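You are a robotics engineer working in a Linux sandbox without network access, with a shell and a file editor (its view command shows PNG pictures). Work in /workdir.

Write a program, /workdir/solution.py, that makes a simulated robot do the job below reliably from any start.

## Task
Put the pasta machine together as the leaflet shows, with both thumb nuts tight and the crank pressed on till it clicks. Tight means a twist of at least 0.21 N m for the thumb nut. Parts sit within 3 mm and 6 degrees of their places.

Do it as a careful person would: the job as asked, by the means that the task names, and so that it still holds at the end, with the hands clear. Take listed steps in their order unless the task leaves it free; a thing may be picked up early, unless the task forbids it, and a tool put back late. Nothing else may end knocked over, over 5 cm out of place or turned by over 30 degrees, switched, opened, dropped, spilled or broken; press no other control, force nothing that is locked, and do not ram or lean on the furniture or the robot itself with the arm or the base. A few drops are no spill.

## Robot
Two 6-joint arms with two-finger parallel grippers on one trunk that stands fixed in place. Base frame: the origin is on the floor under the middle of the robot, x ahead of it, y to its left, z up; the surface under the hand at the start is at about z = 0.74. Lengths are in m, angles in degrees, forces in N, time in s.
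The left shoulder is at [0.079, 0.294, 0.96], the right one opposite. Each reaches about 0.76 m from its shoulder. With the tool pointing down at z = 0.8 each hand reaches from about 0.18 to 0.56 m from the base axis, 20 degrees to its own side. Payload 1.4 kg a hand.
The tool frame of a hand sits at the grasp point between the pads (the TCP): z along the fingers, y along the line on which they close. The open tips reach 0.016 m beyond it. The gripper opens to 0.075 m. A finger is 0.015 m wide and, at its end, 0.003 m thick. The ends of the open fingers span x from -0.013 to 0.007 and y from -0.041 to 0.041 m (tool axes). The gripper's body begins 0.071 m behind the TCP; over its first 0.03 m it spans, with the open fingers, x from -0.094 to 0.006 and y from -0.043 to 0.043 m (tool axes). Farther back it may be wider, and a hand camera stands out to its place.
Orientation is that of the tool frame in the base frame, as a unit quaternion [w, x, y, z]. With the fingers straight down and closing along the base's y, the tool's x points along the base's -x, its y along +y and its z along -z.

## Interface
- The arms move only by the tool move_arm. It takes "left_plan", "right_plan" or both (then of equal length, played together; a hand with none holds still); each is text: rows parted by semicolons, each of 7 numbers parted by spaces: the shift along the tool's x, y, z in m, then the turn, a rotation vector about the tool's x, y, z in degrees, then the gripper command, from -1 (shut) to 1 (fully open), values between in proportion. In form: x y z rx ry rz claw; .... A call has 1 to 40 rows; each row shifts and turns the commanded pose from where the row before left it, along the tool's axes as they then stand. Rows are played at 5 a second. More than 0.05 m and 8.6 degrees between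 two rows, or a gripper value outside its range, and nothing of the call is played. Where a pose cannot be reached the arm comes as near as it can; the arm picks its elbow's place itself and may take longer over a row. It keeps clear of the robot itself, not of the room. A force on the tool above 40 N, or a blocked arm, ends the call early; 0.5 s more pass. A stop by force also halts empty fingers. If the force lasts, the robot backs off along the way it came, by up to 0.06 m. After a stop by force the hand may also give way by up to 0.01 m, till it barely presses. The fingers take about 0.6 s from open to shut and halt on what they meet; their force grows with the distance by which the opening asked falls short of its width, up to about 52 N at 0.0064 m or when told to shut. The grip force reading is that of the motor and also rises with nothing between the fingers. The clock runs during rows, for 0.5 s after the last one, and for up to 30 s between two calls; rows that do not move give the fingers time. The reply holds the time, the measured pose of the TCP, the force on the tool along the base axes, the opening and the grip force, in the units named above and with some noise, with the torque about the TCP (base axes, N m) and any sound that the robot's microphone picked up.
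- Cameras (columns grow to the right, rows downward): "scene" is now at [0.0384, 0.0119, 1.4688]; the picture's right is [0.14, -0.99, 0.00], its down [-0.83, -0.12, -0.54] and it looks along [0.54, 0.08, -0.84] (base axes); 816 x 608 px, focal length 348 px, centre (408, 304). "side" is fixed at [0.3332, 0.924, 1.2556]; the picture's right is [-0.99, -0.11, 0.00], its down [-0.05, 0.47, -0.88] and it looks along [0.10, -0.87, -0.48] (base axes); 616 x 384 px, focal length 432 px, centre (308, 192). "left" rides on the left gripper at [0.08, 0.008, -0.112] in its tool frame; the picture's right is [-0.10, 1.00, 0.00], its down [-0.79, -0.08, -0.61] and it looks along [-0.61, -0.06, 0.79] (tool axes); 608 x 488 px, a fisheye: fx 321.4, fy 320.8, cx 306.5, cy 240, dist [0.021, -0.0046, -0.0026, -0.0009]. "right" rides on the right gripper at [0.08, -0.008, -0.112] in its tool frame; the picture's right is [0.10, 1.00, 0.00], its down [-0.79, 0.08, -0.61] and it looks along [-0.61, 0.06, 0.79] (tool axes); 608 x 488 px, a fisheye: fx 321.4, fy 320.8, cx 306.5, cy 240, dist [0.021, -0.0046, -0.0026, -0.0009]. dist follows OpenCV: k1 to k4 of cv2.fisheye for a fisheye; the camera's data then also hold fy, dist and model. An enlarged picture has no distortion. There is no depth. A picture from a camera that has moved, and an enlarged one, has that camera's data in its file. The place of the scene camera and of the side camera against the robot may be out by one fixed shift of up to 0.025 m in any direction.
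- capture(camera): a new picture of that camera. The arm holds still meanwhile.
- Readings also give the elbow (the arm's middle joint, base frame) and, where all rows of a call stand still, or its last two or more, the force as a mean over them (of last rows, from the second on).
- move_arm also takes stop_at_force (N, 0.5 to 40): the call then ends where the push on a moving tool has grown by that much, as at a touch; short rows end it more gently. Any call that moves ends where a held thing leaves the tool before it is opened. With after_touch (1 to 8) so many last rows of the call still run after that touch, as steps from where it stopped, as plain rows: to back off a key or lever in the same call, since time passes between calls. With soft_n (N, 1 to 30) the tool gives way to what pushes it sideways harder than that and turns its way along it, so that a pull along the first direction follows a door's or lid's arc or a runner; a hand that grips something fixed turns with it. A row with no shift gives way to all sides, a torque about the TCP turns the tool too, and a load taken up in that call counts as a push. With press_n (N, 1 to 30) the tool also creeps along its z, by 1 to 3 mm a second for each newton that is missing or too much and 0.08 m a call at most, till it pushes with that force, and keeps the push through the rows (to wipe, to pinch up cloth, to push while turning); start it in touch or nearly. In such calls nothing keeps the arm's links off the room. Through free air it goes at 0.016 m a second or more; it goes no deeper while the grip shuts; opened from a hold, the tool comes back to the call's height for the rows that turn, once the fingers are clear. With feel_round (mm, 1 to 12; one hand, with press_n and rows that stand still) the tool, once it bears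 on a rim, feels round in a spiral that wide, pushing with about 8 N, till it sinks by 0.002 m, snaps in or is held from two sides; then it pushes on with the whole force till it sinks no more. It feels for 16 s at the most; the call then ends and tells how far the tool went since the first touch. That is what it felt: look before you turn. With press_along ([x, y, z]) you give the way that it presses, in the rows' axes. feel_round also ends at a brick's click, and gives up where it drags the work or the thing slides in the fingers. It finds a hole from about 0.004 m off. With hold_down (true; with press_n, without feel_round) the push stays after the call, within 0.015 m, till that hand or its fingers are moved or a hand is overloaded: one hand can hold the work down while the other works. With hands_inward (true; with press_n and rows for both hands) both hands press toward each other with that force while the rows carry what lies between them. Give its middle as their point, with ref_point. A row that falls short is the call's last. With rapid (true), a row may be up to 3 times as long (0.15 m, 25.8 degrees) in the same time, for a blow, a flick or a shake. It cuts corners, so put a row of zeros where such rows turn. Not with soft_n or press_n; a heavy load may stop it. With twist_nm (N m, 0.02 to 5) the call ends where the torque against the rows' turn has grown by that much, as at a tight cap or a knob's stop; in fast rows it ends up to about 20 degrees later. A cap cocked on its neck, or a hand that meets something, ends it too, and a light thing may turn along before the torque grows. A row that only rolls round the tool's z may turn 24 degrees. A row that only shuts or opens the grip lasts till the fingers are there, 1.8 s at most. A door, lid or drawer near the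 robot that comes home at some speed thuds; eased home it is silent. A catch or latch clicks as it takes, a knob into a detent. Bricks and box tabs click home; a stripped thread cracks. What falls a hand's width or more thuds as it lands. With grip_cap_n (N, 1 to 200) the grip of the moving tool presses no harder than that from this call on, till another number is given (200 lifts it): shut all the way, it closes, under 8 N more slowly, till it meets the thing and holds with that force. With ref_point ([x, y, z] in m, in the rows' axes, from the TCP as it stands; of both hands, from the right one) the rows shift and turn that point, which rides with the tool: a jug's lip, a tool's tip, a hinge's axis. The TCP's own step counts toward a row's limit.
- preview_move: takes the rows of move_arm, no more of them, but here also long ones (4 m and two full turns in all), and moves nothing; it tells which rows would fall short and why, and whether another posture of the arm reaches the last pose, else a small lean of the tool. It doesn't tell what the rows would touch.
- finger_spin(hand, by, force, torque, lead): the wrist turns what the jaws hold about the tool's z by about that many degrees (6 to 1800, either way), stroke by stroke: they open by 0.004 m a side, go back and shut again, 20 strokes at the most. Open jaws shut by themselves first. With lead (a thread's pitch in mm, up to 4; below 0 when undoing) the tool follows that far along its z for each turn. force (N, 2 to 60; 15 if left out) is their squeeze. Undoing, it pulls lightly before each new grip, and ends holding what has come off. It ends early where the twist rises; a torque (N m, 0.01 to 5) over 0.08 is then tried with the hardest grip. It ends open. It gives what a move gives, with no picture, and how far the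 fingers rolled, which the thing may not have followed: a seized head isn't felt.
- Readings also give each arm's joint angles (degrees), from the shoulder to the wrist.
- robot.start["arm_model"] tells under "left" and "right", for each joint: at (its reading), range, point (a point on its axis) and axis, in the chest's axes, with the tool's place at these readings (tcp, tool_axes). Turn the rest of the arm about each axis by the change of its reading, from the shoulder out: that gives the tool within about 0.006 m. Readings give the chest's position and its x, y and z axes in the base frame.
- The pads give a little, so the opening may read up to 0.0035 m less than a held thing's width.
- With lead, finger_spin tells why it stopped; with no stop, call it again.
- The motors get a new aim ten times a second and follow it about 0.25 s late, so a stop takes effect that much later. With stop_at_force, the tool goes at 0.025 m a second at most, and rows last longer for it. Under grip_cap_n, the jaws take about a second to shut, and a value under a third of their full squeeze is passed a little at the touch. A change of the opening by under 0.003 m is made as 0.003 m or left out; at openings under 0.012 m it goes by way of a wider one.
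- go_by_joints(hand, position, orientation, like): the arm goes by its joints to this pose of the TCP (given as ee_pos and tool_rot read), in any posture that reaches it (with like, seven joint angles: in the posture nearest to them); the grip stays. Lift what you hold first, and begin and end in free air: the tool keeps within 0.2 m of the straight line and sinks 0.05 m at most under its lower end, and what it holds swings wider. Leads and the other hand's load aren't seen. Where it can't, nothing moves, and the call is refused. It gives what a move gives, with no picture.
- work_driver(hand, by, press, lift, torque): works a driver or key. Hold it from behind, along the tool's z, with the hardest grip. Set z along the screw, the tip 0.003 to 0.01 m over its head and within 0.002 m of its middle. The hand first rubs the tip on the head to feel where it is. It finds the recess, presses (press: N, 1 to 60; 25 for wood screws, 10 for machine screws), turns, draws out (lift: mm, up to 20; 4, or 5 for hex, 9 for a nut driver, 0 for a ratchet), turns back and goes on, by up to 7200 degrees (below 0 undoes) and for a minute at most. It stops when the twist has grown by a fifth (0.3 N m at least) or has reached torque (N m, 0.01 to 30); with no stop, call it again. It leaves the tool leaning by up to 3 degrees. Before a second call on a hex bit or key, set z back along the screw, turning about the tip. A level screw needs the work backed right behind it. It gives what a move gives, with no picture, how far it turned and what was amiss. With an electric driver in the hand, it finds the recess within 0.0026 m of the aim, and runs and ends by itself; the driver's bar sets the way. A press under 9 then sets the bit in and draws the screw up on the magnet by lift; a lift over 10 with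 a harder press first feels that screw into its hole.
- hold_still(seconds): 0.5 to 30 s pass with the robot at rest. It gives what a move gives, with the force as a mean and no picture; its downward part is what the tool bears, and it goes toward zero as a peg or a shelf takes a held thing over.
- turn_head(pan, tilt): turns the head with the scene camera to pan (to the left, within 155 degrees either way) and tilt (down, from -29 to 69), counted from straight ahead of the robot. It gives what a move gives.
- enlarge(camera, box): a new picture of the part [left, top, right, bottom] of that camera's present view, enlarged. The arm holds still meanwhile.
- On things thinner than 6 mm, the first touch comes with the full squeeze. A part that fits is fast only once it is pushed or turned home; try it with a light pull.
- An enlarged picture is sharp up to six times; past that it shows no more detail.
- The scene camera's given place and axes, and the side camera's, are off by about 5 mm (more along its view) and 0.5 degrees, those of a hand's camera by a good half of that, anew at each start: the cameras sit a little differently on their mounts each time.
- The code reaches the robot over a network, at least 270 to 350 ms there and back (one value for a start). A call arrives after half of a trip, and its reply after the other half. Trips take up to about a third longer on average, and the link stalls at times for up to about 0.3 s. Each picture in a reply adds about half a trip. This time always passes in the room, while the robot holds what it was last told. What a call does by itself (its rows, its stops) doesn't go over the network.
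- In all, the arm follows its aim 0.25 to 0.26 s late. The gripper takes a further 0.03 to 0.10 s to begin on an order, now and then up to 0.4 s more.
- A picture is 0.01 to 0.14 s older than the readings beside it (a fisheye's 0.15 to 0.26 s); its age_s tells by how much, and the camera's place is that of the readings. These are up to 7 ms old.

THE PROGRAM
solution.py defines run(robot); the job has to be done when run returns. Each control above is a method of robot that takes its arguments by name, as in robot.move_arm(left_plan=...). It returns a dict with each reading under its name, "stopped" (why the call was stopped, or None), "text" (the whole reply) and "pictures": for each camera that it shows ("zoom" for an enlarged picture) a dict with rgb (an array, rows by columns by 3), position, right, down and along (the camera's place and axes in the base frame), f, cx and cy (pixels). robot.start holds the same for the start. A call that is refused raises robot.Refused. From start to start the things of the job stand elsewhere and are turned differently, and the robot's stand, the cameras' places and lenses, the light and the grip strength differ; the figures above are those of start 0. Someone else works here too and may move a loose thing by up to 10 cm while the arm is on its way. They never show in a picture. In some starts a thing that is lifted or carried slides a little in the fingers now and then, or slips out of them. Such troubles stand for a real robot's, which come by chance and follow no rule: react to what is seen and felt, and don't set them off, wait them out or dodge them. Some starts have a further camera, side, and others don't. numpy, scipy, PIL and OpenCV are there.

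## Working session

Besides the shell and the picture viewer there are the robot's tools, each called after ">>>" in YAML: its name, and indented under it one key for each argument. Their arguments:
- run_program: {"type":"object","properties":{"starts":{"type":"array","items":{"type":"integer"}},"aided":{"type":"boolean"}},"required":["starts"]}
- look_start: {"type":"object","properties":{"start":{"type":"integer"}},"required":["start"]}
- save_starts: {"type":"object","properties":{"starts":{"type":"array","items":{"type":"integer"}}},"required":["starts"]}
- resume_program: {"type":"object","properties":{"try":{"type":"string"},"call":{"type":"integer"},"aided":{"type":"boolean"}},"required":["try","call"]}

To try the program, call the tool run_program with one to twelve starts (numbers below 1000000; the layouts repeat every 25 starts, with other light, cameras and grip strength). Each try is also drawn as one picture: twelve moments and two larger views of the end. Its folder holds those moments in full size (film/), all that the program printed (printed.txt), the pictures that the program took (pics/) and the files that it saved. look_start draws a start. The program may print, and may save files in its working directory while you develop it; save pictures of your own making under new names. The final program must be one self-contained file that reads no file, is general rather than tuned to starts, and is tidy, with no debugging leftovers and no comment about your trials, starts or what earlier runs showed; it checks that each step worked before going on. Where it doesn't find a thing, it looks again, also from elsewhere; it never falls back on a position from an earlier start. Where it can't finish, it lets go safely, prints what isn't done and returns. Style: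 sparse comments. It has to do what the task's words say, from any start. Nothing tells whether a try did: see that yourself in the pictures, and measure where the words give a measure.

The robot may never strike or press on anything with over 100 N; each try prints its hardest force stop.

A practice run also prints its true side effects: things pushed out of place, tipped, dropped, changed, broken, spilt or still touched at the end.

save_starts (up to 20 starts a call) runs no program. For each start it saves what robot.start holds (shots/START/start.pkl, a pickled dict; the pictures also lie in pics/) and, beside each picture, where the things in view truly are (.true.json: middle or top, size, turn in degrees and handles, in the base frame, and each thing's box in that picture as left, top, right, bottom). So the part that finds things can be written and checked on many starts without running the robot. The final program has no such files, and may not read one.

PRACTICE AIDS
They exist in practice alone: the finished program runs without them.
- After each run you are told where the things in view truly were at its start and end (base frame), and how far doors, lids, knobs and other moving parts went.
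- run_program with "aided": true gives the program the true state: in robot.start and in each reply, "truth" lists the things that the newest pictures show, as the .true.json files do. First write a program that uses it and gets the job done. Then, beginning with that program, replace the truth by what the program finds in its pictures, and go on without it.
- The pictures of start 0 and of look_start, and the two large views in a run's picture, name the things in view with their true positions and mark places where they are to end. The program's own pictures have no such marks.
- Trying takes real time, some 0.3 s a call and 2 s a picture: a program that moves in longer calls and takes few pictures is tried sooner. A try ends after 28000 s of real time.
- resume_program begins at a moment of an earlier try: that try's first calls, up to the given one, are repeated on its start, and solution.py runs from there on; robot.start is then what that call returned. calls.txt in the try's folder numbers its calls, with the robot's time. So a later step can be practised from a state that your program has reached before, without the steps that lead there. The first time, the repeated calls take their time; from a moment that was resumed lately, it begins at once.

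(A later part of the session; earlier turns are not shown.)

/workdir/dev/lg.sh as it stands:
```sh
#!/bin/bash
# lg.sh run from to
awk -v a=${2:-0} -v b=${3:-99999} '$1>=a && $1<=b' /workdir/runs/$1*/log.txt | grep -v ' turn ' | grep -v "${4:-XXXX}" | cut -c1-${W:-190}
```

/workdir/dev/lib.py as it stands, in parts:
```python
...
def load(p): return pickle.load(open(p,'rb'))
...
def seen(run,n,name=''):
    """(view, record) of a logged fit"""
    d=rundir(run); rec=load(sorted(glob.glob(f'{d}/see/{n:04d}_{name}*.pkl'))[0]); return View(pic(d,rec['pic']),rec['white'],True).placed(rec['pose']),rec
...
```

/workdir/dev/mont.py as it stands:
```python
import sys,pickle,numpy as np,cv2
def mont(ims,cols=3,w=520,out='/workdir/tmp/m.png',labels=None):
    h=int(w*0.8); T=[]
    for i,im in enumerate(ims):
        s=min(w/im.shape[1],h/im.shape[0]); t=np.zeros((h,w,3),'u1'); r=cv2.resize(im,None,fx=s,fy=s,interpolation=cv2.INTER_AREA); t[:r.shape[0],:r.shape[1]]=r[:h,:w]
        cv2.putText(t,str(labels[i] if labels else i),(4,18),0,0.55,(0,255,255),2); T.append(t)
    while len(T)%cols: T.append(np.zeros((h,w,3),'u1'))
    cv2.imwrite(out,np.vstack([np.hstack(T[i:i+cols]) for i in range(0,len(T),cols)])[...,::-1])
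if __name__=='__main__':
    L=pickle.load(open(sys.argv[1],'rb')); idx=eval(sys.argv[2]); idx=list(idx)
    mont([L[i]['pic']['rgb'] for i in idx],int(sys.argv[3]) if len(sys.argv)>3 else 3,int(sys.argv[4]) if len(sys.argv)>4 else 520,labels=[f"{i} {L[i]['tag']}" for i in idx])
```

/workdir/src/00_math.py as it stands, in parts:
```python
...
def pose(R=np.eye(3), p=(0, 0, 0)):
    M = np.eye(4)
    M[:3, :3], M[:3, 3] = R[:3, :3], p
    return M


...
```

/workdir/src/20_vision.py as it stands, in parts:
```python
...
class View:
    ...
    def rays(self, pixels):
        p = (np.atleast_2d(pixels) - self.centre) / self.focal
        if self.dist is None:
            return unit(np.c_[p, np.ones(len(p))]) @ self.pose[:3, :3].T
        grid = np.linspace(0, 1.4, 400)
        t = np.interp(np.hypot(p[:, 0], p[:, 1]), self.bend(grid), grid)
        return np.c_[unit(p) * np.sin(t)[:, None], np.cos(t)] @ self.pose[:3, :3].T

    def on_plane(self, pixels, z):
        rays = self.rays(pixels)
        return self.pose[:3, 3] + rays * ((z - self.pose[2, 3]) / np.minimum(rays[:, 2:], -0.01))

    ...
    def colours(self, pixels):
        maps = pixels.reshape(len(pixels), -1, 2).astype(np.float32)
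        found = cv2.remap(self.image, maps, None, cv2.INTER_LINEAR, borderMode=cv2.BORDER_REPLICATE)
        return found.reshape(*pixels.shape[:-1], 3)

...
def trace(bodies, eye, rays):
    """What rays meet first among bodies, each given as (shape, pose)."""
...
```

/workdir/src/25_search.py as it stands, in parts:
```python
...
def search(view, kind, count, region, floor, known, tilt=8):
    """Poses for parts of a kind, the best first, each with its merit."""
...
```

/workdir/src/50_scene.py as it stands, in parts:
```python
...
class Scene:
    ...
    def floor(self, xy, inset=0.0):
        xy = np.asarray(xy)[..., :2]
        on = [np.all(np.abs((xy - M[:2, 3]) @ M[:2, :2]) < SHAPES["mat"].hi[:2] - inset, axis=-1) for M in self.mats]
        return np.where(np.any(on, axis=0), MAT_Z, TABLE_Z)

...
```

View /workdir/tmp/m.png

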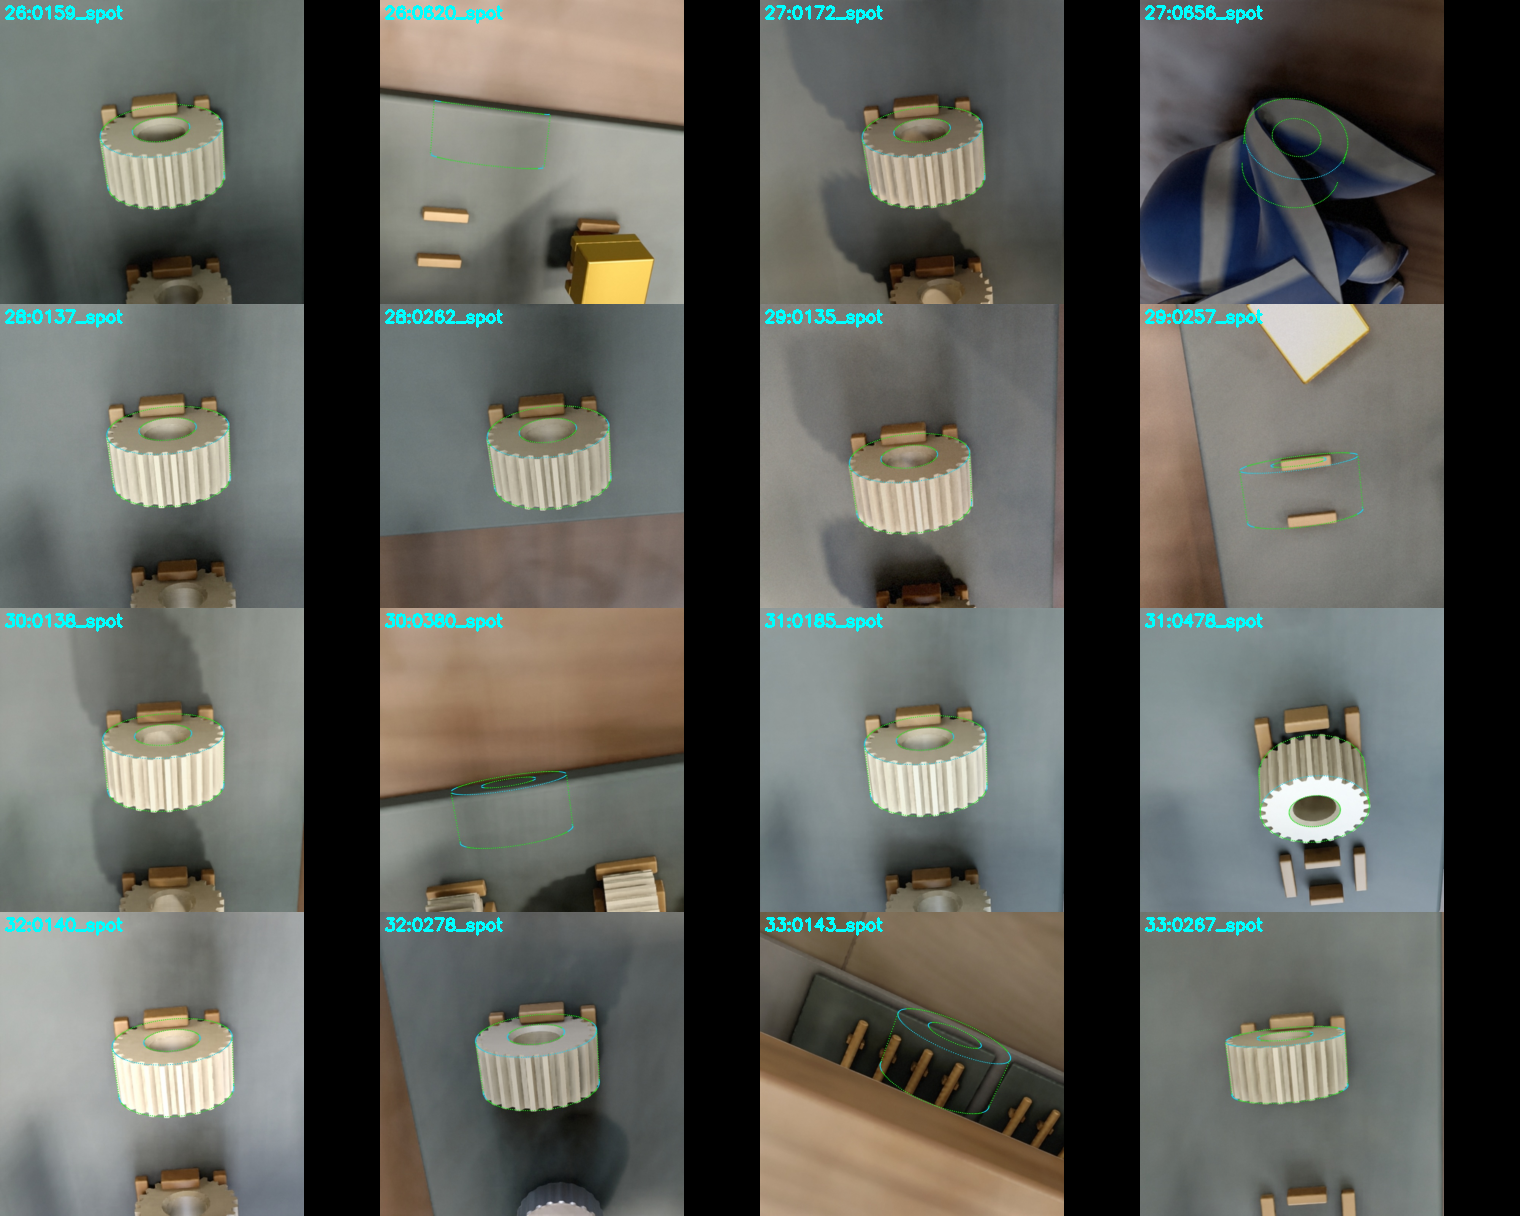

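```bash
cd /workdir/dev; cat > /tmp/a.py <<'E'
from lib import *
import re
for s in (26,28,29,30,31,33):
    d=f'/workdir/runs/038_start{s}'; job=load(sorted(glob.glob(d+'/ck/*.pkl'),key=lambda f:int(f.split('/')[-1][:-4]))[2])[0]; sc=job.scene
    print('==',s,'head',sc.white,[a.white for a in job.arms])
    raw={int(l.split()[0]):l for l in open(d+'/raw.txt')}
    for l in open(d+'/log.txt'):
        if 'SEE spot' not in l: continue
        n=int(l.split()[0]); name=re.search(r'spot ([a-z ]+) ',l)[1]
        v,rec=seen(d,n,'spot'); sh,M=rec['items'][0]
        H,W=v.image.shape[:2]; px=np.mgrid[8:W-8:12,8:H-8:12].reshape(2,-1).T.astype(float)
        P=v.on_plane(px,MAT_Z); dep,_,mat,own=trace([(sh,M),*rec['others']],v.pose[:3,3],v.rays(px))
        on=(sc.floor(P,.008)>TABLE_Z)&(own<0); col=v.colours(px)
        if on.sum()<30: continue
        w=np.median(col[on],0); me=(own==0)&(mat==KINDS[name].colour); c=np.median(col[me],0) if me.sum() else w
        f=lambda c:(np.log(c[0]*c[2]/c[1]**2),np.log(c[0]/c[2]))
        print(n,raw[n].split("'camera': '")[1][:1],name[:5],'mat %3.0f pink %.2f warm %.2f'%(w[1],*f(w)),'| part g %.2f pink %.2f warm %.2f'%(np.log(c[1]/w[1]),*f(c/w+.05)),'mean',v.image.mean((0,1)).round())
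E
PYTHONPATH=$PYTHONPATH:. python3 /tmp/a.py | grep -v "bloc\|keep"
```

```text
== 26 head [ 87.9553 100.5179  96.8347] [array([125.2058, 135.8649, 127.46  ], dtype=float32), array([76.4308, 78.5042, 72.4765], dtype=float32)]Traceback (most recent call last):
  File "/tmp/a.py", line 17, in <module>
    print(n,raw[n].split("'camera': '")[1][:1],name[:5],'mat %3.0f pink %.2f warm %.2f'%(w[1],*f(w)),'| part g %.2f pink %.2f warm %.2f'%(np.log(c[1]/w[1]),*f(c/w+.05)),'mean',v.image.mean((0,1)).round())
            ~~~~~~~~~~~~~~~~~~~~~~~~~~~^^^
IndexError: list index out of range
```

```bash
cd /workdir/dev; sed -i 's/raw\[n\].split/raw[rec["pic"]].split/; s/for l in open(d+.\/raw.txt.)}/for l in open(d+"\/raw.txt") if l[0].isdigit()}/' /tmp/a.py; sed -n 100,108p ../runs/038_start26/raw.txt | cut -c1-200; sed -i "s/raw\[rec\[\"pic\"\]\].split(\"'camera': '\")\[1\]\[:1\]/'LR'[int(v.pose[1,3]<sc.frame[1,3])]/" /tmp/a.py; PYTHONPATH=$PYTHONPATH:. python3 /tmp/a.py | grep -v "bloc\|keep"
```

```text
100 move_arm {'left_plan': 4} | time=187.5 left joints allow a turn about the tool's z of=[160.0, -80.0]
101 move_arm {'left_plan': 19} | time=192.2 left joints allow a turn about the tool's z of=[120.0, -120.0]
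102 capture {'camera': 1} | taken=
103 enlarge {'camera': 1, 'box': [236, 151, 527, 425]} | 2.22 times; it has an f, cx and cy of its own=
104 move_arm {'left_plan': 15} | time=199.1 left joints allow a turn about the tool's z of=[190.0, -40.0]
105 move_arm {'left_plan': 1} | time=200.1 left joints allow a turn about the tool's z of=[190.0, -40.0]
106 move_arm {'left_plan': 1} | time=201.1 left joints allow a turn about the tool's z of=[190.0, -40.0]
107 enlarge {'camera': 1, 'box': [198, 0, 366, 296]} | 1.65 times; it has an f, cx and cy of its own=
108 move_arm {'left_plan': 2} | time=203.9 left joints allow a turn about the tool's z of=[190.0, -50.0]
== 26 head [ 87.9553 100.5179  96.8347] [array([125.2058, 135.8649, 127.46  ], dtype=float32), array([76.4308, 78.5042, 72.4765], dtype=float32)]
107 L groov mat  85 pink -0.15 warm -0.04 | part g -0.63 pink -1.04 warm 2.15 mean [78. 72. 58.]
132 L drive mat 109 pink -0.17 warm -0.06 | part g -0.13 pink 0.11 warm 0.13 mean [85. 90. 85.]
159 L gear mat  79 pink -0.18 warm -0.05 | part g 0.60 pink 0.05 warm 0.30 mean [75. 80. 72.]
232 L gear mat  71 pink -0.17 warm -0.05 | part g 0.65 pink 0.01 warm 0.28 mean [69. 74. 67.]
271 L gear mat  63 pink -0.17 warm -0.07 | part g 0.62 pink -0.02 warm 0.34 mean [61. 62. 54.]
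346 L gear mat  95 pink -0.17 warm -0.06 | part g 0.56 pink 0.03 warm 0.27 mean [90. 97. 90.]
366 L smoot mat  98 pink -0.16 warm -0.05 | part g -0.19 pink 0.16 warm 0.16 mean [75. 78. 70.]
391 L groov mat  93 pink -0.16 warm -0.05 | part g -0.52 pink -1.11 warm 2.15 mean [82. 72. 56.]
432 R gear mat 128 pink -0.14 warm -0.02 | part g -0.16 pink 0.10 warm 0.34 mean [124. 123. 112.]
450 R gear mat 128 pink -0.12 warm -0.02 | part g 0.02 pink -0.01 warm 0.01 mean [133. 122. 105.]
468 R gear mat  47 pink -0.24 warm 0.02 | part g 0.54 pink 0.07 warm -0.02 mean [82. 76. 64.]
486 R gear mat  44 pink -0.25 warm -0.02 | part g 0.65 pink 0.07 warm 0.01 mean [77. 74. 63.]
502 L gear mat  39 pink -0.16 warm -0.13 | part g 0.92 pink 0.07 warm 0.35 mean [56. 53. 48.]
520 R gear mat  84 pink -0.20 warm 0.02 | part g 0.32 pink 0.14 warm 0.36 mean [106.  97.  80.]
538 R gear mat  79 pink -0.18 warm 0.04 | part g 0.18 pink 0.16 warm 0.38 mean [91. 83. 69.]
570 R gear mat  34 pink -0.22 warm 0.13 | part g 1.04 pink 0.16 warm 0.64 mean [64. 53. 41.]
587 R gear mat  67 pink -0.16 warm 0.11 | part g 0.55 pink 0.12 warm 0.53 mean [126.  81.  60.]
604 R gear mat  47 pink -0.24 warm 0.00 | part g 0.63 pink 0.07 warm 0.07 mean [81. 78. 67.]
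620 R gear mat 111 pink -0.13 warm 0.10 | part g 0.12 pink 0.02 warm -0.02 mean [136. 123. 103.]
== 28 head [ 95.0007 106.8103 106.8444] [array([122.5049, 132.1524, 127.4019], dtype=float32), array([106.8934,  91.1485,  77.0362], dtype=float32)]
84 L groov mat  76 pink -0.10 warm -0.06 | part g -0.79 pink -0.79 warm 1.98 mean [72. 66. 57.]
109 L drive mat  90 pink -0.13 warm -0.09 | part g -0.12 pink 0.13 warm 0.18 mean [76. 80. 77.]
137 L gear mat  97 pink -0.11 warm -0.06 | part g 0.55 pink -0.00 warm 0.26 mean [ 96. 101.  95.]
165 L gear mat  89 pink -0.11 warm -0.08 | part g 0.47 pink -0.01 warm 0.31 mean [87. 91. 86.]
190 L groov mat  98 pink -0.12 warm -0.06 | part g -0.75 pink -0.83 warm 1.92 mean [78. 68. 56.]
214 L smoot mat 101 pink -0.12 warm -0.09 | part g -0.16 pink 0.12 warm 0.12 mean [82. 86. 82.]
238 L gear mat  90 pink -0.11 warm -0.08 | part g 0.56 pink 0.00 warm 0.29 mean [89. 95. 90.]
262 L gear mat  85 pink -0.12 warm -0.10 | part g 0.48 pink 0.00 warm 0.32 mean [83. 83. 77.]
495 L nut mat  67 pink -0.12 warm -0.11 | part g 0.55 pink 0.10 warm 0.14 mean [72. 59. 51.]
514 L nut mat  37 pink -0.20 warm -0.14 | part g 1.65 pink 0.20 warm 0.12 mean [93. 71. 63.]
673 R nut mat  77 pink -0.12 warm -0.03 | part g 0.04 pink 0.14 warm 0.21 mean [72. 76. 73.]
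815 R feed  mat 102 pink -0.14 warm 0.01 | part g -0.29 pink -0.12 warm 0.95 mean [90. 81. 68.]
827 R feed  mat 106 pink -0.11 warm 0.01 | part g -0.00 pink -0.14 warm 0.80 mean [92. 82. 69.]
855 R feed  mat  66 pink -0.15 warm 0.06 | part g 0.21 pink -0.03 warm 0.81 mean [87. 67. 53.]
869 R feed  mat  75 pink -0.15 warm 0.08 | part g -0.05 pink -0.15 warm 1.00 mean [96. 78. 64.]
== 29 head [102.2737 105.6088  97.2626] [array([122.3253, 115.7529,  96.0752], dtype=float32), array([125.3617, 123.6677, 109.4725], dtype=float32)]
80 L groov mat  97 pink -0.05 warm 0.16 | part g -0.38 pink -1.09 warm 2.09 mean [108.  91.  73.]
105 L drive mat 104 pink -0.04 warm 0.10 | part g 0.11 pink 0.10 warm -0.02 mean [105.  99.  92.]
135 L gear mat  88 pink -0.02 warm 0.03 | part g 0.54 pink -0.03 warm 0.26 mean [95. 91. 85.]
170 L gear mat 112 pink -0.05 warm 0.07 | part g 0.49 pink -0.01 warm 0.24 mean [118. 113. 105.]
192 L gear mat 114 pink -0.06 warm 0.10 | part g 0.42 pink 0.02 warm 0.20 mean [118. 114. 104.]
214 L gear mat 110 pink -0.07 warm 0.10 | part g 0.39 pink 0.02 warm 0.17 mean [123. 112. 100.]
257 R gear mat  99 pink -0.04 warm 0.10 | part g 0.04 pink -0.01 warm -0.00 mean [114. 105.  95.]
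== 30 head [133.9496 136.4577 122.7029] [array([67.9225, 58.2514, 49.9711], dtype=float32), array([112.075 , 109.7034,  98.8506], dtype=float32)]
83 L groov mat  75 pink -0.10 warm 0.04 | part g -0.41 pink -0.85 warm 2.06 mean [89. 77. 60.]
111 L drive mat  71 pink -0.15 warm 0.05 | part g 0.47 pink 0.13 warm 0.04 mean [88. 81. 73.]
138 L gear mat 106 pink -0.12 warm 0.02 | part g 0.59 pink 0.02 warm 0.23 mean [108. 110. 100.]
150 L gear mat 107 pink -0.14 warm 0.00 | part g 0.54 pink 0.04 warm 0.26 mean [107. 111. 101.]
163 L gear mat 111 pink -0.14 warm -0.02 | part g 0.49 pink 0.05 warm 0.27 mean [109. 104.  92.]
250 L gear mat  82 pink -0.16 warm 0.03 | part g 0.78 pink 0.06 warm 0.23 mean [90. 89. 77.]
262 L gear mat  81 pink -0.18 warm 0.02 | part g 0.79 pink 0.08 warm 0.23 mean [87. 87. 75.]
274 L gear mat  96 pink -0.17 warm 0.01 | part g 0.75 pink 0.07 warm 0.24 mean [106. 107.  94.]
311 L gear mat 128 pink -0.11 warm 0.01 | part g 0.06 pink 0.12 warm 0.37 mean [131. 122. 108.]
323 L gear mat 121 pink -0.12 warm -0.00 | part g 0.52 pink 0.04 warm 0.23 mean [114. 117. 106.]
335 L gear mat  85 pink -0.12 warm 0.00 | part g 0.58 pink -0.00 warm 0.27 mean [81. 82. 75.]
380 L gear mat  77 pink -0.15 warm 0.06 | part g 0.20 pink -0.01 warm -0.05 mean [105.  89.  71.]
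== 31 head [ 93.0362 102.7301  99.1427] [array([88.5369, 95.3426, 80.1559], dtype=float32), array([112.6216, 117.1094, 108.9773], dtype=float32)]
123 L groov mat  37 pink -0.17 warm -0.12 | part g 0.62 pink -1.18 warm 2.31 mean [78. 73. 62.]
155 L drive mat 112 pink -0.11 warm -0.08 | part g 0.16 pink 0.11 warm 0.00 mean [100. 105. 104.]
185 L gear mat 109 pink -0.11 warm -0.12 | part g 0.47 pink 0.02 warm 0.29 mean [104. 112. 109.]
212 L gear mat 108 pink -0.10 warm -0.14 | part g 0.54 pink -0.00 warm 0.29 mean [104. 113. 110.]
237 L smoot mat 131 pink -0.12 warm -0.06 | part g -0.06 pink 0.13 warm 0.06 mean [105. 109. 103.]
271 L groov mat  71 pink -0.14 warm -0.08 | part g -0.19 pink -1.17 warm 2.32 mean [71. 65. 56.]
300 L smoot mat 112 pink -0.13 warm -0.07 | part g -0.02 pink 0.12 warm 0.05 mean [92. 97. 94.]
328 L gear mat 105 pink -0.11 warm -0.17 | part g 0.51 pink 0.01 warm 0.32 mean [ 99. 109. 107.]
365 L gear mat 106 pink -0.12 warm -0.14 | part g 0.44 pink 0.01 warm 0.30 mean [111. 115. 112.]
478 L gear mat 114 pink -0.10 warm -0.18 | part g 0.35 pink -0.02 warm 0.37 mean [105. 116. 117.]
658 L nut mat  92 pink -0.13 warm -0.19 | part g 0.44 pink 0.16 warm 0.04 mean [109. 111. 106.]
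674 R nut mat  72 pink -0.13 warm 0.00 | part g 0.24 pink 0.16 warm 0.08 mean [77. 74. 69.]
816 L nut mat 120 pink -0.04 warm -0.05 | part g -0.17 pink 0.03 warm 0.52 mean [91. 73. 58.]
851 L nut mat 137 pink -0.10 warm -0.05 | part g -0.23 pink 0.08 warm -0.11 mean [136. 136. 129.]
992 R feed  mat 114 pink -0.12 warm -0.01 | part g -0.03 pink -0.07 warm 0.66 mean [114. 104.  88.]
1016 R guard mat 151 pink -0.07 warm -0.01 | part g -2.65 pink 1.53 warm 1.91 mean [127. 101.  89.]
1036 R guard mat 169 pink -0.11 warm -0.05 | part g -3.97 pink 1.91 warm 2.00 mean [134. 107.  89.]
1062 R crank mat 147 pink -0.08 warm -0.01 | part g -0.62 pink 0.01 warm -0.06 mean [106. 109. 105.]
== 33 head [87.0806 87.7495 79.3309] [array([73.3795, 73.2079, 62.3029], dtype=float32), array([88.2196, 91.0853, 87.1269], dtype=float32)]
84 L groov mat  40 pink -0.20 warm -0.02 | part g 0.64 pink -1.17 warm 2.30 mean [75. 67. 52.]
112 L drive mat  56 pink -0.17 warm -0.06 | part g 0.84 pink 0.15 warm 0.09 mean [71. 70. 63.]
155 L gear mat  73 pink -0.13 warm -0.02 | part g 0.63 pink -0.00 warm 0.29 mean [83. 82. 74.]
177 L gear mat  84 pink -0.13 warm -0.04 | part g 0.60 pink 0.00 warm 0.30 mean [86. 91. 84.]
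198 L smoot mat  70 pink -0.14 warm -0.00 | part g 0.61 pink 0.13 warm 0.09 mean [76. 77. 70.]
220 L groov mat  85 pink -0.16 warm 0.00 | part g -0.12 pink -0.97 warm 1.99 mean [82. 72. 57.]
246 L gear mat  77 pink -0.13 warm -0.02 | part g 0.64 pink 0.01 warm 0.26 mean [81. 84. 77.]
267 L gear mat  88 pink -0.12 warm 0.00 | part g 0.54 pink 0.00 warm 0.25 mean [90. 93. 86.]
427 R nut mat  83 pink -0.16 warm 0.03 | part g 0.54 pink 0.13 warm 0.08 mean [80. 85. 77.]
568 L nut mat 114 pink -0.14 warm -0.04 | part g 0.24 pink 0.11 warm 0.17 mean [91. 82. 69.]
581 L nut mat 111 pink -0.13 warm -0.02 | part g 0.24 pink 0.08 warm 0.14 mean [98. 84. 69.]
```

```bash
cd /workdir; W=150 dev/lg.sh 038_start26 156 232; W=150 dev/lg.sh 038_start26 268 345 'peck [1-9] \|peck 1[0-9]'
```

```text
157 SEE seated lower back roller 0.45 [0.48 0.35 0.09] [0.00 0.66 -0.06]
157 MARK lower back roller t=285 real=394 cpu=52
157 plan lower front gear [0.28 0.46 0.76] 0.90 (0 12) False
159 SEE spot gear 0.38 0.62 [-0.71 0.71 0.64] 1.65
163 at grip [-0.72 -0.38 0.19] [0.25 0.30 -0.08 -0.06 0.03 0.03]
164 gripped 29.10 31.00 [-0.63 0.05 0.63]
165 lifted 29.10 [0.32 0.13 -0.11 -0.12 0.00 0.14] [-2.10 -0.80 -1.30]
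165 MARK taken t=298 real=407 cpu=52
167 SEE held gear 0.49 [0.55 -0.59 -0.50] [-0.00 -0.91 -0.57]
167 SEE aim 0.43 [0.31 -0.41 1.59] [-0.03 0.51 -0.03]
170 hover 23.94 [0.00 0.61 0.62] [0.21 -0.10 -0.11 0.10 0.09 0.15]
171 SEE held gear 0.44 [-0.35 -0.17 0.86] [0.00 0.64 0.17]
171 SEE aim 0.34 [0.84 0.86 0.11] [-0.08 -0.12 -0.02]
171 MARK hover t=305 real=420 cpu=55
172 peck 0 19.00 11.00 -> 15.94 [0.00 0.00 -0.00] [0.00 -0.06 -0.73] [0.06 1.33 0.05]
173 peck 1 15.94 8.94 -> 16.71 [0.00 0.37 0.41] [0.00 2.00 0.55] [-0.16 1.98 0.46]
174 peck 2 16.71 9.71 -> 15.70 [0.00 -0.77 -0.07] [0.00 -1.09 -0.40] [0.14 1.74 0.52]
175 peck 3 15.70 8.70 -> 14.33 [0.00 0.76 -0.58] [0.00 0.03 -1.66] [0.43 1.54 0.26]
176 SEE held gear 0.45 [0.11 -0.08 0.15] [-0.01 -0.82 -0.29]
176 SEE aim 0.40 [-0.42 -1.33 -0.02] [-0.08 0.00 -0.02]
177 peck 4 15.60 8.60 -> 16.60 [-0.00 -0.19 1.08] [0.00 -1.42 0.86] [-0.40 2.36 0.25]
178 peck 5 16.60 9.60 -> 16.78 [0.00 -0.66 -1.04] [0.00 0.16 0.80] [-0.13 1.75 0.29]
179 peck 6 16.78 9.78 -> 16.92 [0.00 1.30 0.35] [0.00 -0.09 -0.79] [0.14 1.83 0.19]
180 peck 7 16.92 9.92 -> 17.04 [-0.00 -1.29 0.67] [0.00 -1.99 -0.15] [0.44 1.94 0.30]
181 SEE held gear 0.37 [-0.84 -0.39 1.06] [-0.00 -0.62 -0.50]
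181 SEE aim 0.42 [-0.28 -1.16 0.15] [0.01 -0.01 -0.06]
182 peck 8 19.08 12.08 -> 18.62 [0.00 0.53 -1.46] [0.00 1.68 -0.81] [-0.56 2.09 0.25]
183 peck 9 18.62 11.62 -> 18.69 [0.00 0.63 1.53] [0.00 0.75 1.75] [-0.51 2.14 0.26]
184 peck 10 18.69 11.69 -> 18.57 [0.00 -1.58 -0.74] [0.00 -1.01 0.22] [0.68 2.16 0.25]
185 peck 11 18.57 11.57 -> 18.99 [0.00 1.74 -0.55] [0.00 0.57 -0.32] [-0.01 2.20 0.31]
186 SEE held gear 0.41 [-0.30 0.13 0.42] [0.02 1.27 0.39]
186 SEE aim 0.43 [-0.19 -0.16 0.50] [0.03 0.03 -0.02]
187 peck 12 19.48 12.48 -> 20.40 [-0.00 -0.96 1.65] [0.00 -1.21 1.77] [-0.99 1.92 0.62]
188 peck 13 20.40 13.40 -> 19.73 [0.00 -0.42 -1.94] [0.00 1.30 -1.96] [0.10 1.71 0.14]
189 peck 14 19.73 12.73 -> 20.20 [0.00 1.68 1.18] [0.00 2.00 1.03] [1.12 1.92 0.42]
190 peck 15 20.20 13.20 -> 19.55 [-0.00 -2.11 0.27] [0.00 -2.48 0.33] [-0.43 1.70 0.32]
191 SEE held gear 0.35 [0.17 -0.29 -0.31] [-0.01 -0.80 -0.24]
191 SEE aim 0.44 [-0.06 -0.11 0.05] [0.00 -0.01 -0.03]
192 peck 16 19.48 12.48 -> 18.77 [0.00 1.42 -1.68] [0.00 1.27 -1.95] [-0.76 1.89 0.05]
193 peck 17 18.77 11.77 -> 19.15 [0.00 0.09 2.27] [0.00 0.26 2.24] [0.51 2.08 0.00]
194 peck 18 19.15 12.15 -> 19.52 [0.00 -1.64 -1.66] [0.00 -0.95 -2.28] [0.78 2.25 0.16]
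195 peck 19 19.52 12.52 -> 19.84 [0.00 2.39 0.11] [0.00 2.38 0.04] [-0.75 2.16 0.40]
196 SEE held gear 0.40 [-0.17 0.32 0.01] [-0.02 -0.01 1.12]
196 SEE aim 0.46 [0.27 0.43 0.02] [0.01 -0.03 0.06]
197 peck 20 19.55 12.55 -> 19.21 [-0.00 -1.89 1.57] [0.00 -2.78 0.77] [-0.83 2.17 0.30]
198 peck 21 19.21 12.21 -> 17.51 [0.00 0.34 -2.50] [0.00 0.20 -3.05] [0.87 1.68 0.06]
199 peck 22 17.51 10.51 -> 20.09 [0.00 1.47 2.12] [0.00 2.84 2.27] [0.43 2.65 0.41]
200 peck 23 20.09 13.09 -> 18.75 [0.00 -2.57 -0.58] [0.00 -3.23 -0.24] [-1.32 1.88 0.11]
201 SEE held gear 0.37 [-0.33 -0.48 0.92] [0.01 0.73 -0.61]
201 SEE aim 0.43 [-0.28 -0.85 0.01] [-0.01 0.00 -0.07]
202 peck 24 19.98 12.98 -> 21.05 [0.00 2.34 -1.34] [0.00 2.09 -0.92] [-0.32 2.27 0.32]
203 peck 25 21.05 14.05 -> 20.12 [-0.00 -0.84 2.62] [0.00 0.61 1.97] [1.11 1.95 0.16]
204 peck 26 20.12 13.12 -> 21.36 [0.00 -1.17 -2.55] [0.00 -1.85 -2.27] [-0.49 2.35 0.59]
205 peck 27 21.36 14.36 -> 20.40 [0.00 2.64 1.11] [0.00 2.55 1.57] [-1.13 1.90 0.08]
206 SEE held gear 0.39 [0.03 0.46 -0.33] [-0.00 -0.10 0.43]
206 SEE aim 0.44 [0.09 0.42 0.10] [0.00 0.01 0.03]
207 SETBACK the lower front gear does not go in
209 SEE held gear 0.52 [1.85 0.45 -3.01] [0.00 0.07 -0.08]
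213 laid [0.21 -0.02 -6.15] [0.02 -0.30 6.14]
229 SURVEY [360.87 159.47] -96.61 guar0.45 groo0.42 feed0.74 keep0.72 keep0.64 smoo0.32 bloc0.82 bloc0.78 bloc0.75 bloc0.63 gear0.39 gear0.32 gear0.32
229 plan lower back gear [0.28 0.51 0.76] 0.90 (0 12) False
232 SEE spot gear 0.34 0.61 [-1.47 0.17 1.05] 2.08
268 SEE seated lower back gear 0.43 [0.28 -0.06 -1.59] [-0.00 1.21 0.04]
268 MARK lower back gear t=477 real=713 cpu=90
268 plan lower front gear [0.28 0.61 0.76] 2.78 (0 12) False
271 SEE spot gear 0.29 0.59 [-1.14 0.51 2.19] 2.01
277 at grip [2.25 1.91 0.68] [0.29 0.01 -0.65 -0.01 -0.05 0.05]
278 gripped 29.10 31.00 [2.30 1.02 0.26]
279 lifted 29.10 [0.43 0.05 -0.62 0.42 -0.13 0.10] [-0.60 0.80 -1.30]
279 MARK taken t=492 real=725 cpu=90
282 SEE held gear 0.52 [0.52 -0.67 -2.46] [0.00 -0.98 -0.62]
282 SEE aim 0.31 [-0.40 0.45 1.30] [0.24 0.27 -0.06]
284 hover 24.23 [0.00 0.09 -0.15] [0.82 -0.50 0.21 0.05 -0.42 0.48]
285 SEE held gear 0.47 [-0.61 0.09 1.08] [0.00 0.29 0.10]
285 SEE aim 0.28 [0.07 0.22 0.18] [-0.00 0.09 0.03]
285 MARK hover t=500 real=740 cpu=93
286 peck 0 19.00 11.00 -> 18.19 [0.00 0.00 -0.00] [0.00 1.11 -0.03] [-0.29 1.44 1.06]
290 SEE held gear 0.30 [0.15 -0.09 -0.02] [-0.00 -0.59 -0.18]
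290 SEE aim 0.33 [-0.28 -1.13 0.23] [-0.22 0.01 -0.03]
295 SEE held gear 0.28 [-0.11 -0.07 0.08] [-0.00 0.08 0.09]
295 SEE aim 0.28 [-0.19 -1.16 -0.04] [-0.06 -0.06 -0.01]
300 SEE held gear 0.26 [-0.02 -0.15 -0.07] [-0.00 -0.45 -0.07]
300 SEE aim 0.29 [0.14 1.32 0.26] [0.06 0.05 0.16]
305 SEE held gear 0.37 [-0.53 0.20 0.76] [0.01 0.70 0.10]
305 SEE aim 0.26 [-0.71 -1.48 0.51] [-0.07 -0.00 0.03]
310 SEE held gear 0.25 [0.05 -0.07 0.11] [0.00 0.28 -0.08]
310 SEE aim 0.31 [0.56 0.96 0.22] [-0.09 0.02 0.06]
311 peck 20 20.15 13.15 -> 18.92 [-0.00 -1.89 1.57] [0.00 -1.70 2.21] [-0.58 1.44 0.97]
312 peck 21 18.92 11.92 -> 18.52 [0.00 0.34 -2.50] [0.00 0.54 -2.19] [1.08 1.79 1.25]
313 peck 22 18.52 11.52 -> 19.27 [0.00 1.47 2.12] [0.00 0.25 1.37] [0.15 2.04 1.17]
314 peck 23 19.27 12.27 -> 18.70 [0.00 -2.57 -0.58] [0.00 -1.77 -0.08] [-0.99 1.49 1.03]
315 SEE held gear 0.34 [0.32 -0.01 -0.43] [-0.04 -3.73 -0.17]
315 SEE aim 0.29 [-0.77 -1.11 -0.12] [-0.03 0.08 0.09]
316 peck 24 19.57 12.57 -> 18.57 [0.00 2.34 -1.34] [0.00 2.08 -1.99] [-0.19 1.80 0.80]
317 peck 25 18.57 11.57 -> 19.61 [-0.00 -0.84 2.62] [0.00 -0.42 3.10] [1.32 2.03 1.25]
318 peck 26 19.61 12.61 -> 20.06 [0.00 -1.17 -2.55] [0.00 -0.09 -1.70] [-0.09 2.02 1.10]
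319 peck 27 20.06 13.06 -> 20.99 [0.00 2.64 1.11] [0.00 2.37 0.09] [-1.30 2.05 1.31]
320 SEE held gear 0.31 [-0.35 -0.09 0.03] [-0.01 -1.52 -0.11]
320 SEE aim 0.30 [0.77 1.35 0.10] [0.03 -0.04 -0.19]
321 SETBACK the lower front gear does not go in
323 SEE held gear 0.55 [0.97 0.13 -1.06] [-0.07 -1.50 0.45]
327 laid [0.56 -0.04 -5.85] [0.06 -0.46 5.86]
344 SURVEY [360.96 159.47] -96.60 guar0.45 groo0.42 feed0.74 keep0.72 keep0.64 smoo0.30 bloc0.79 bloc0.76 bloc0.75 bloc0.64 gear0.37 gear0.32 gear0.26
344 plan lower front gear [0.28 0.56 0.76] 3.70 (0 16) False
```

```bash
cd /workdir/dev; rm -f ../tmp/m.png; python3 - <<'E'
import sys,glob,cv2
from mont import mont
fs=[]
for s,a,b in((26,160,205),(27,174,190),(28,138,160)):
    L=[f for f in sorted(glob.glob(f'../runs/038_start{s}/see/*_aim.jpg')) if a<int(f.split('/')[-1][:4])<b]
    fs+=L[:3]
mont([cv2.imread(f)[...,::-1] for f in fs],3,600,labels=[f.split('start')[-1].replace('/see/',':')[:-4] for f in fs])
E
```

```text
(no output)
```

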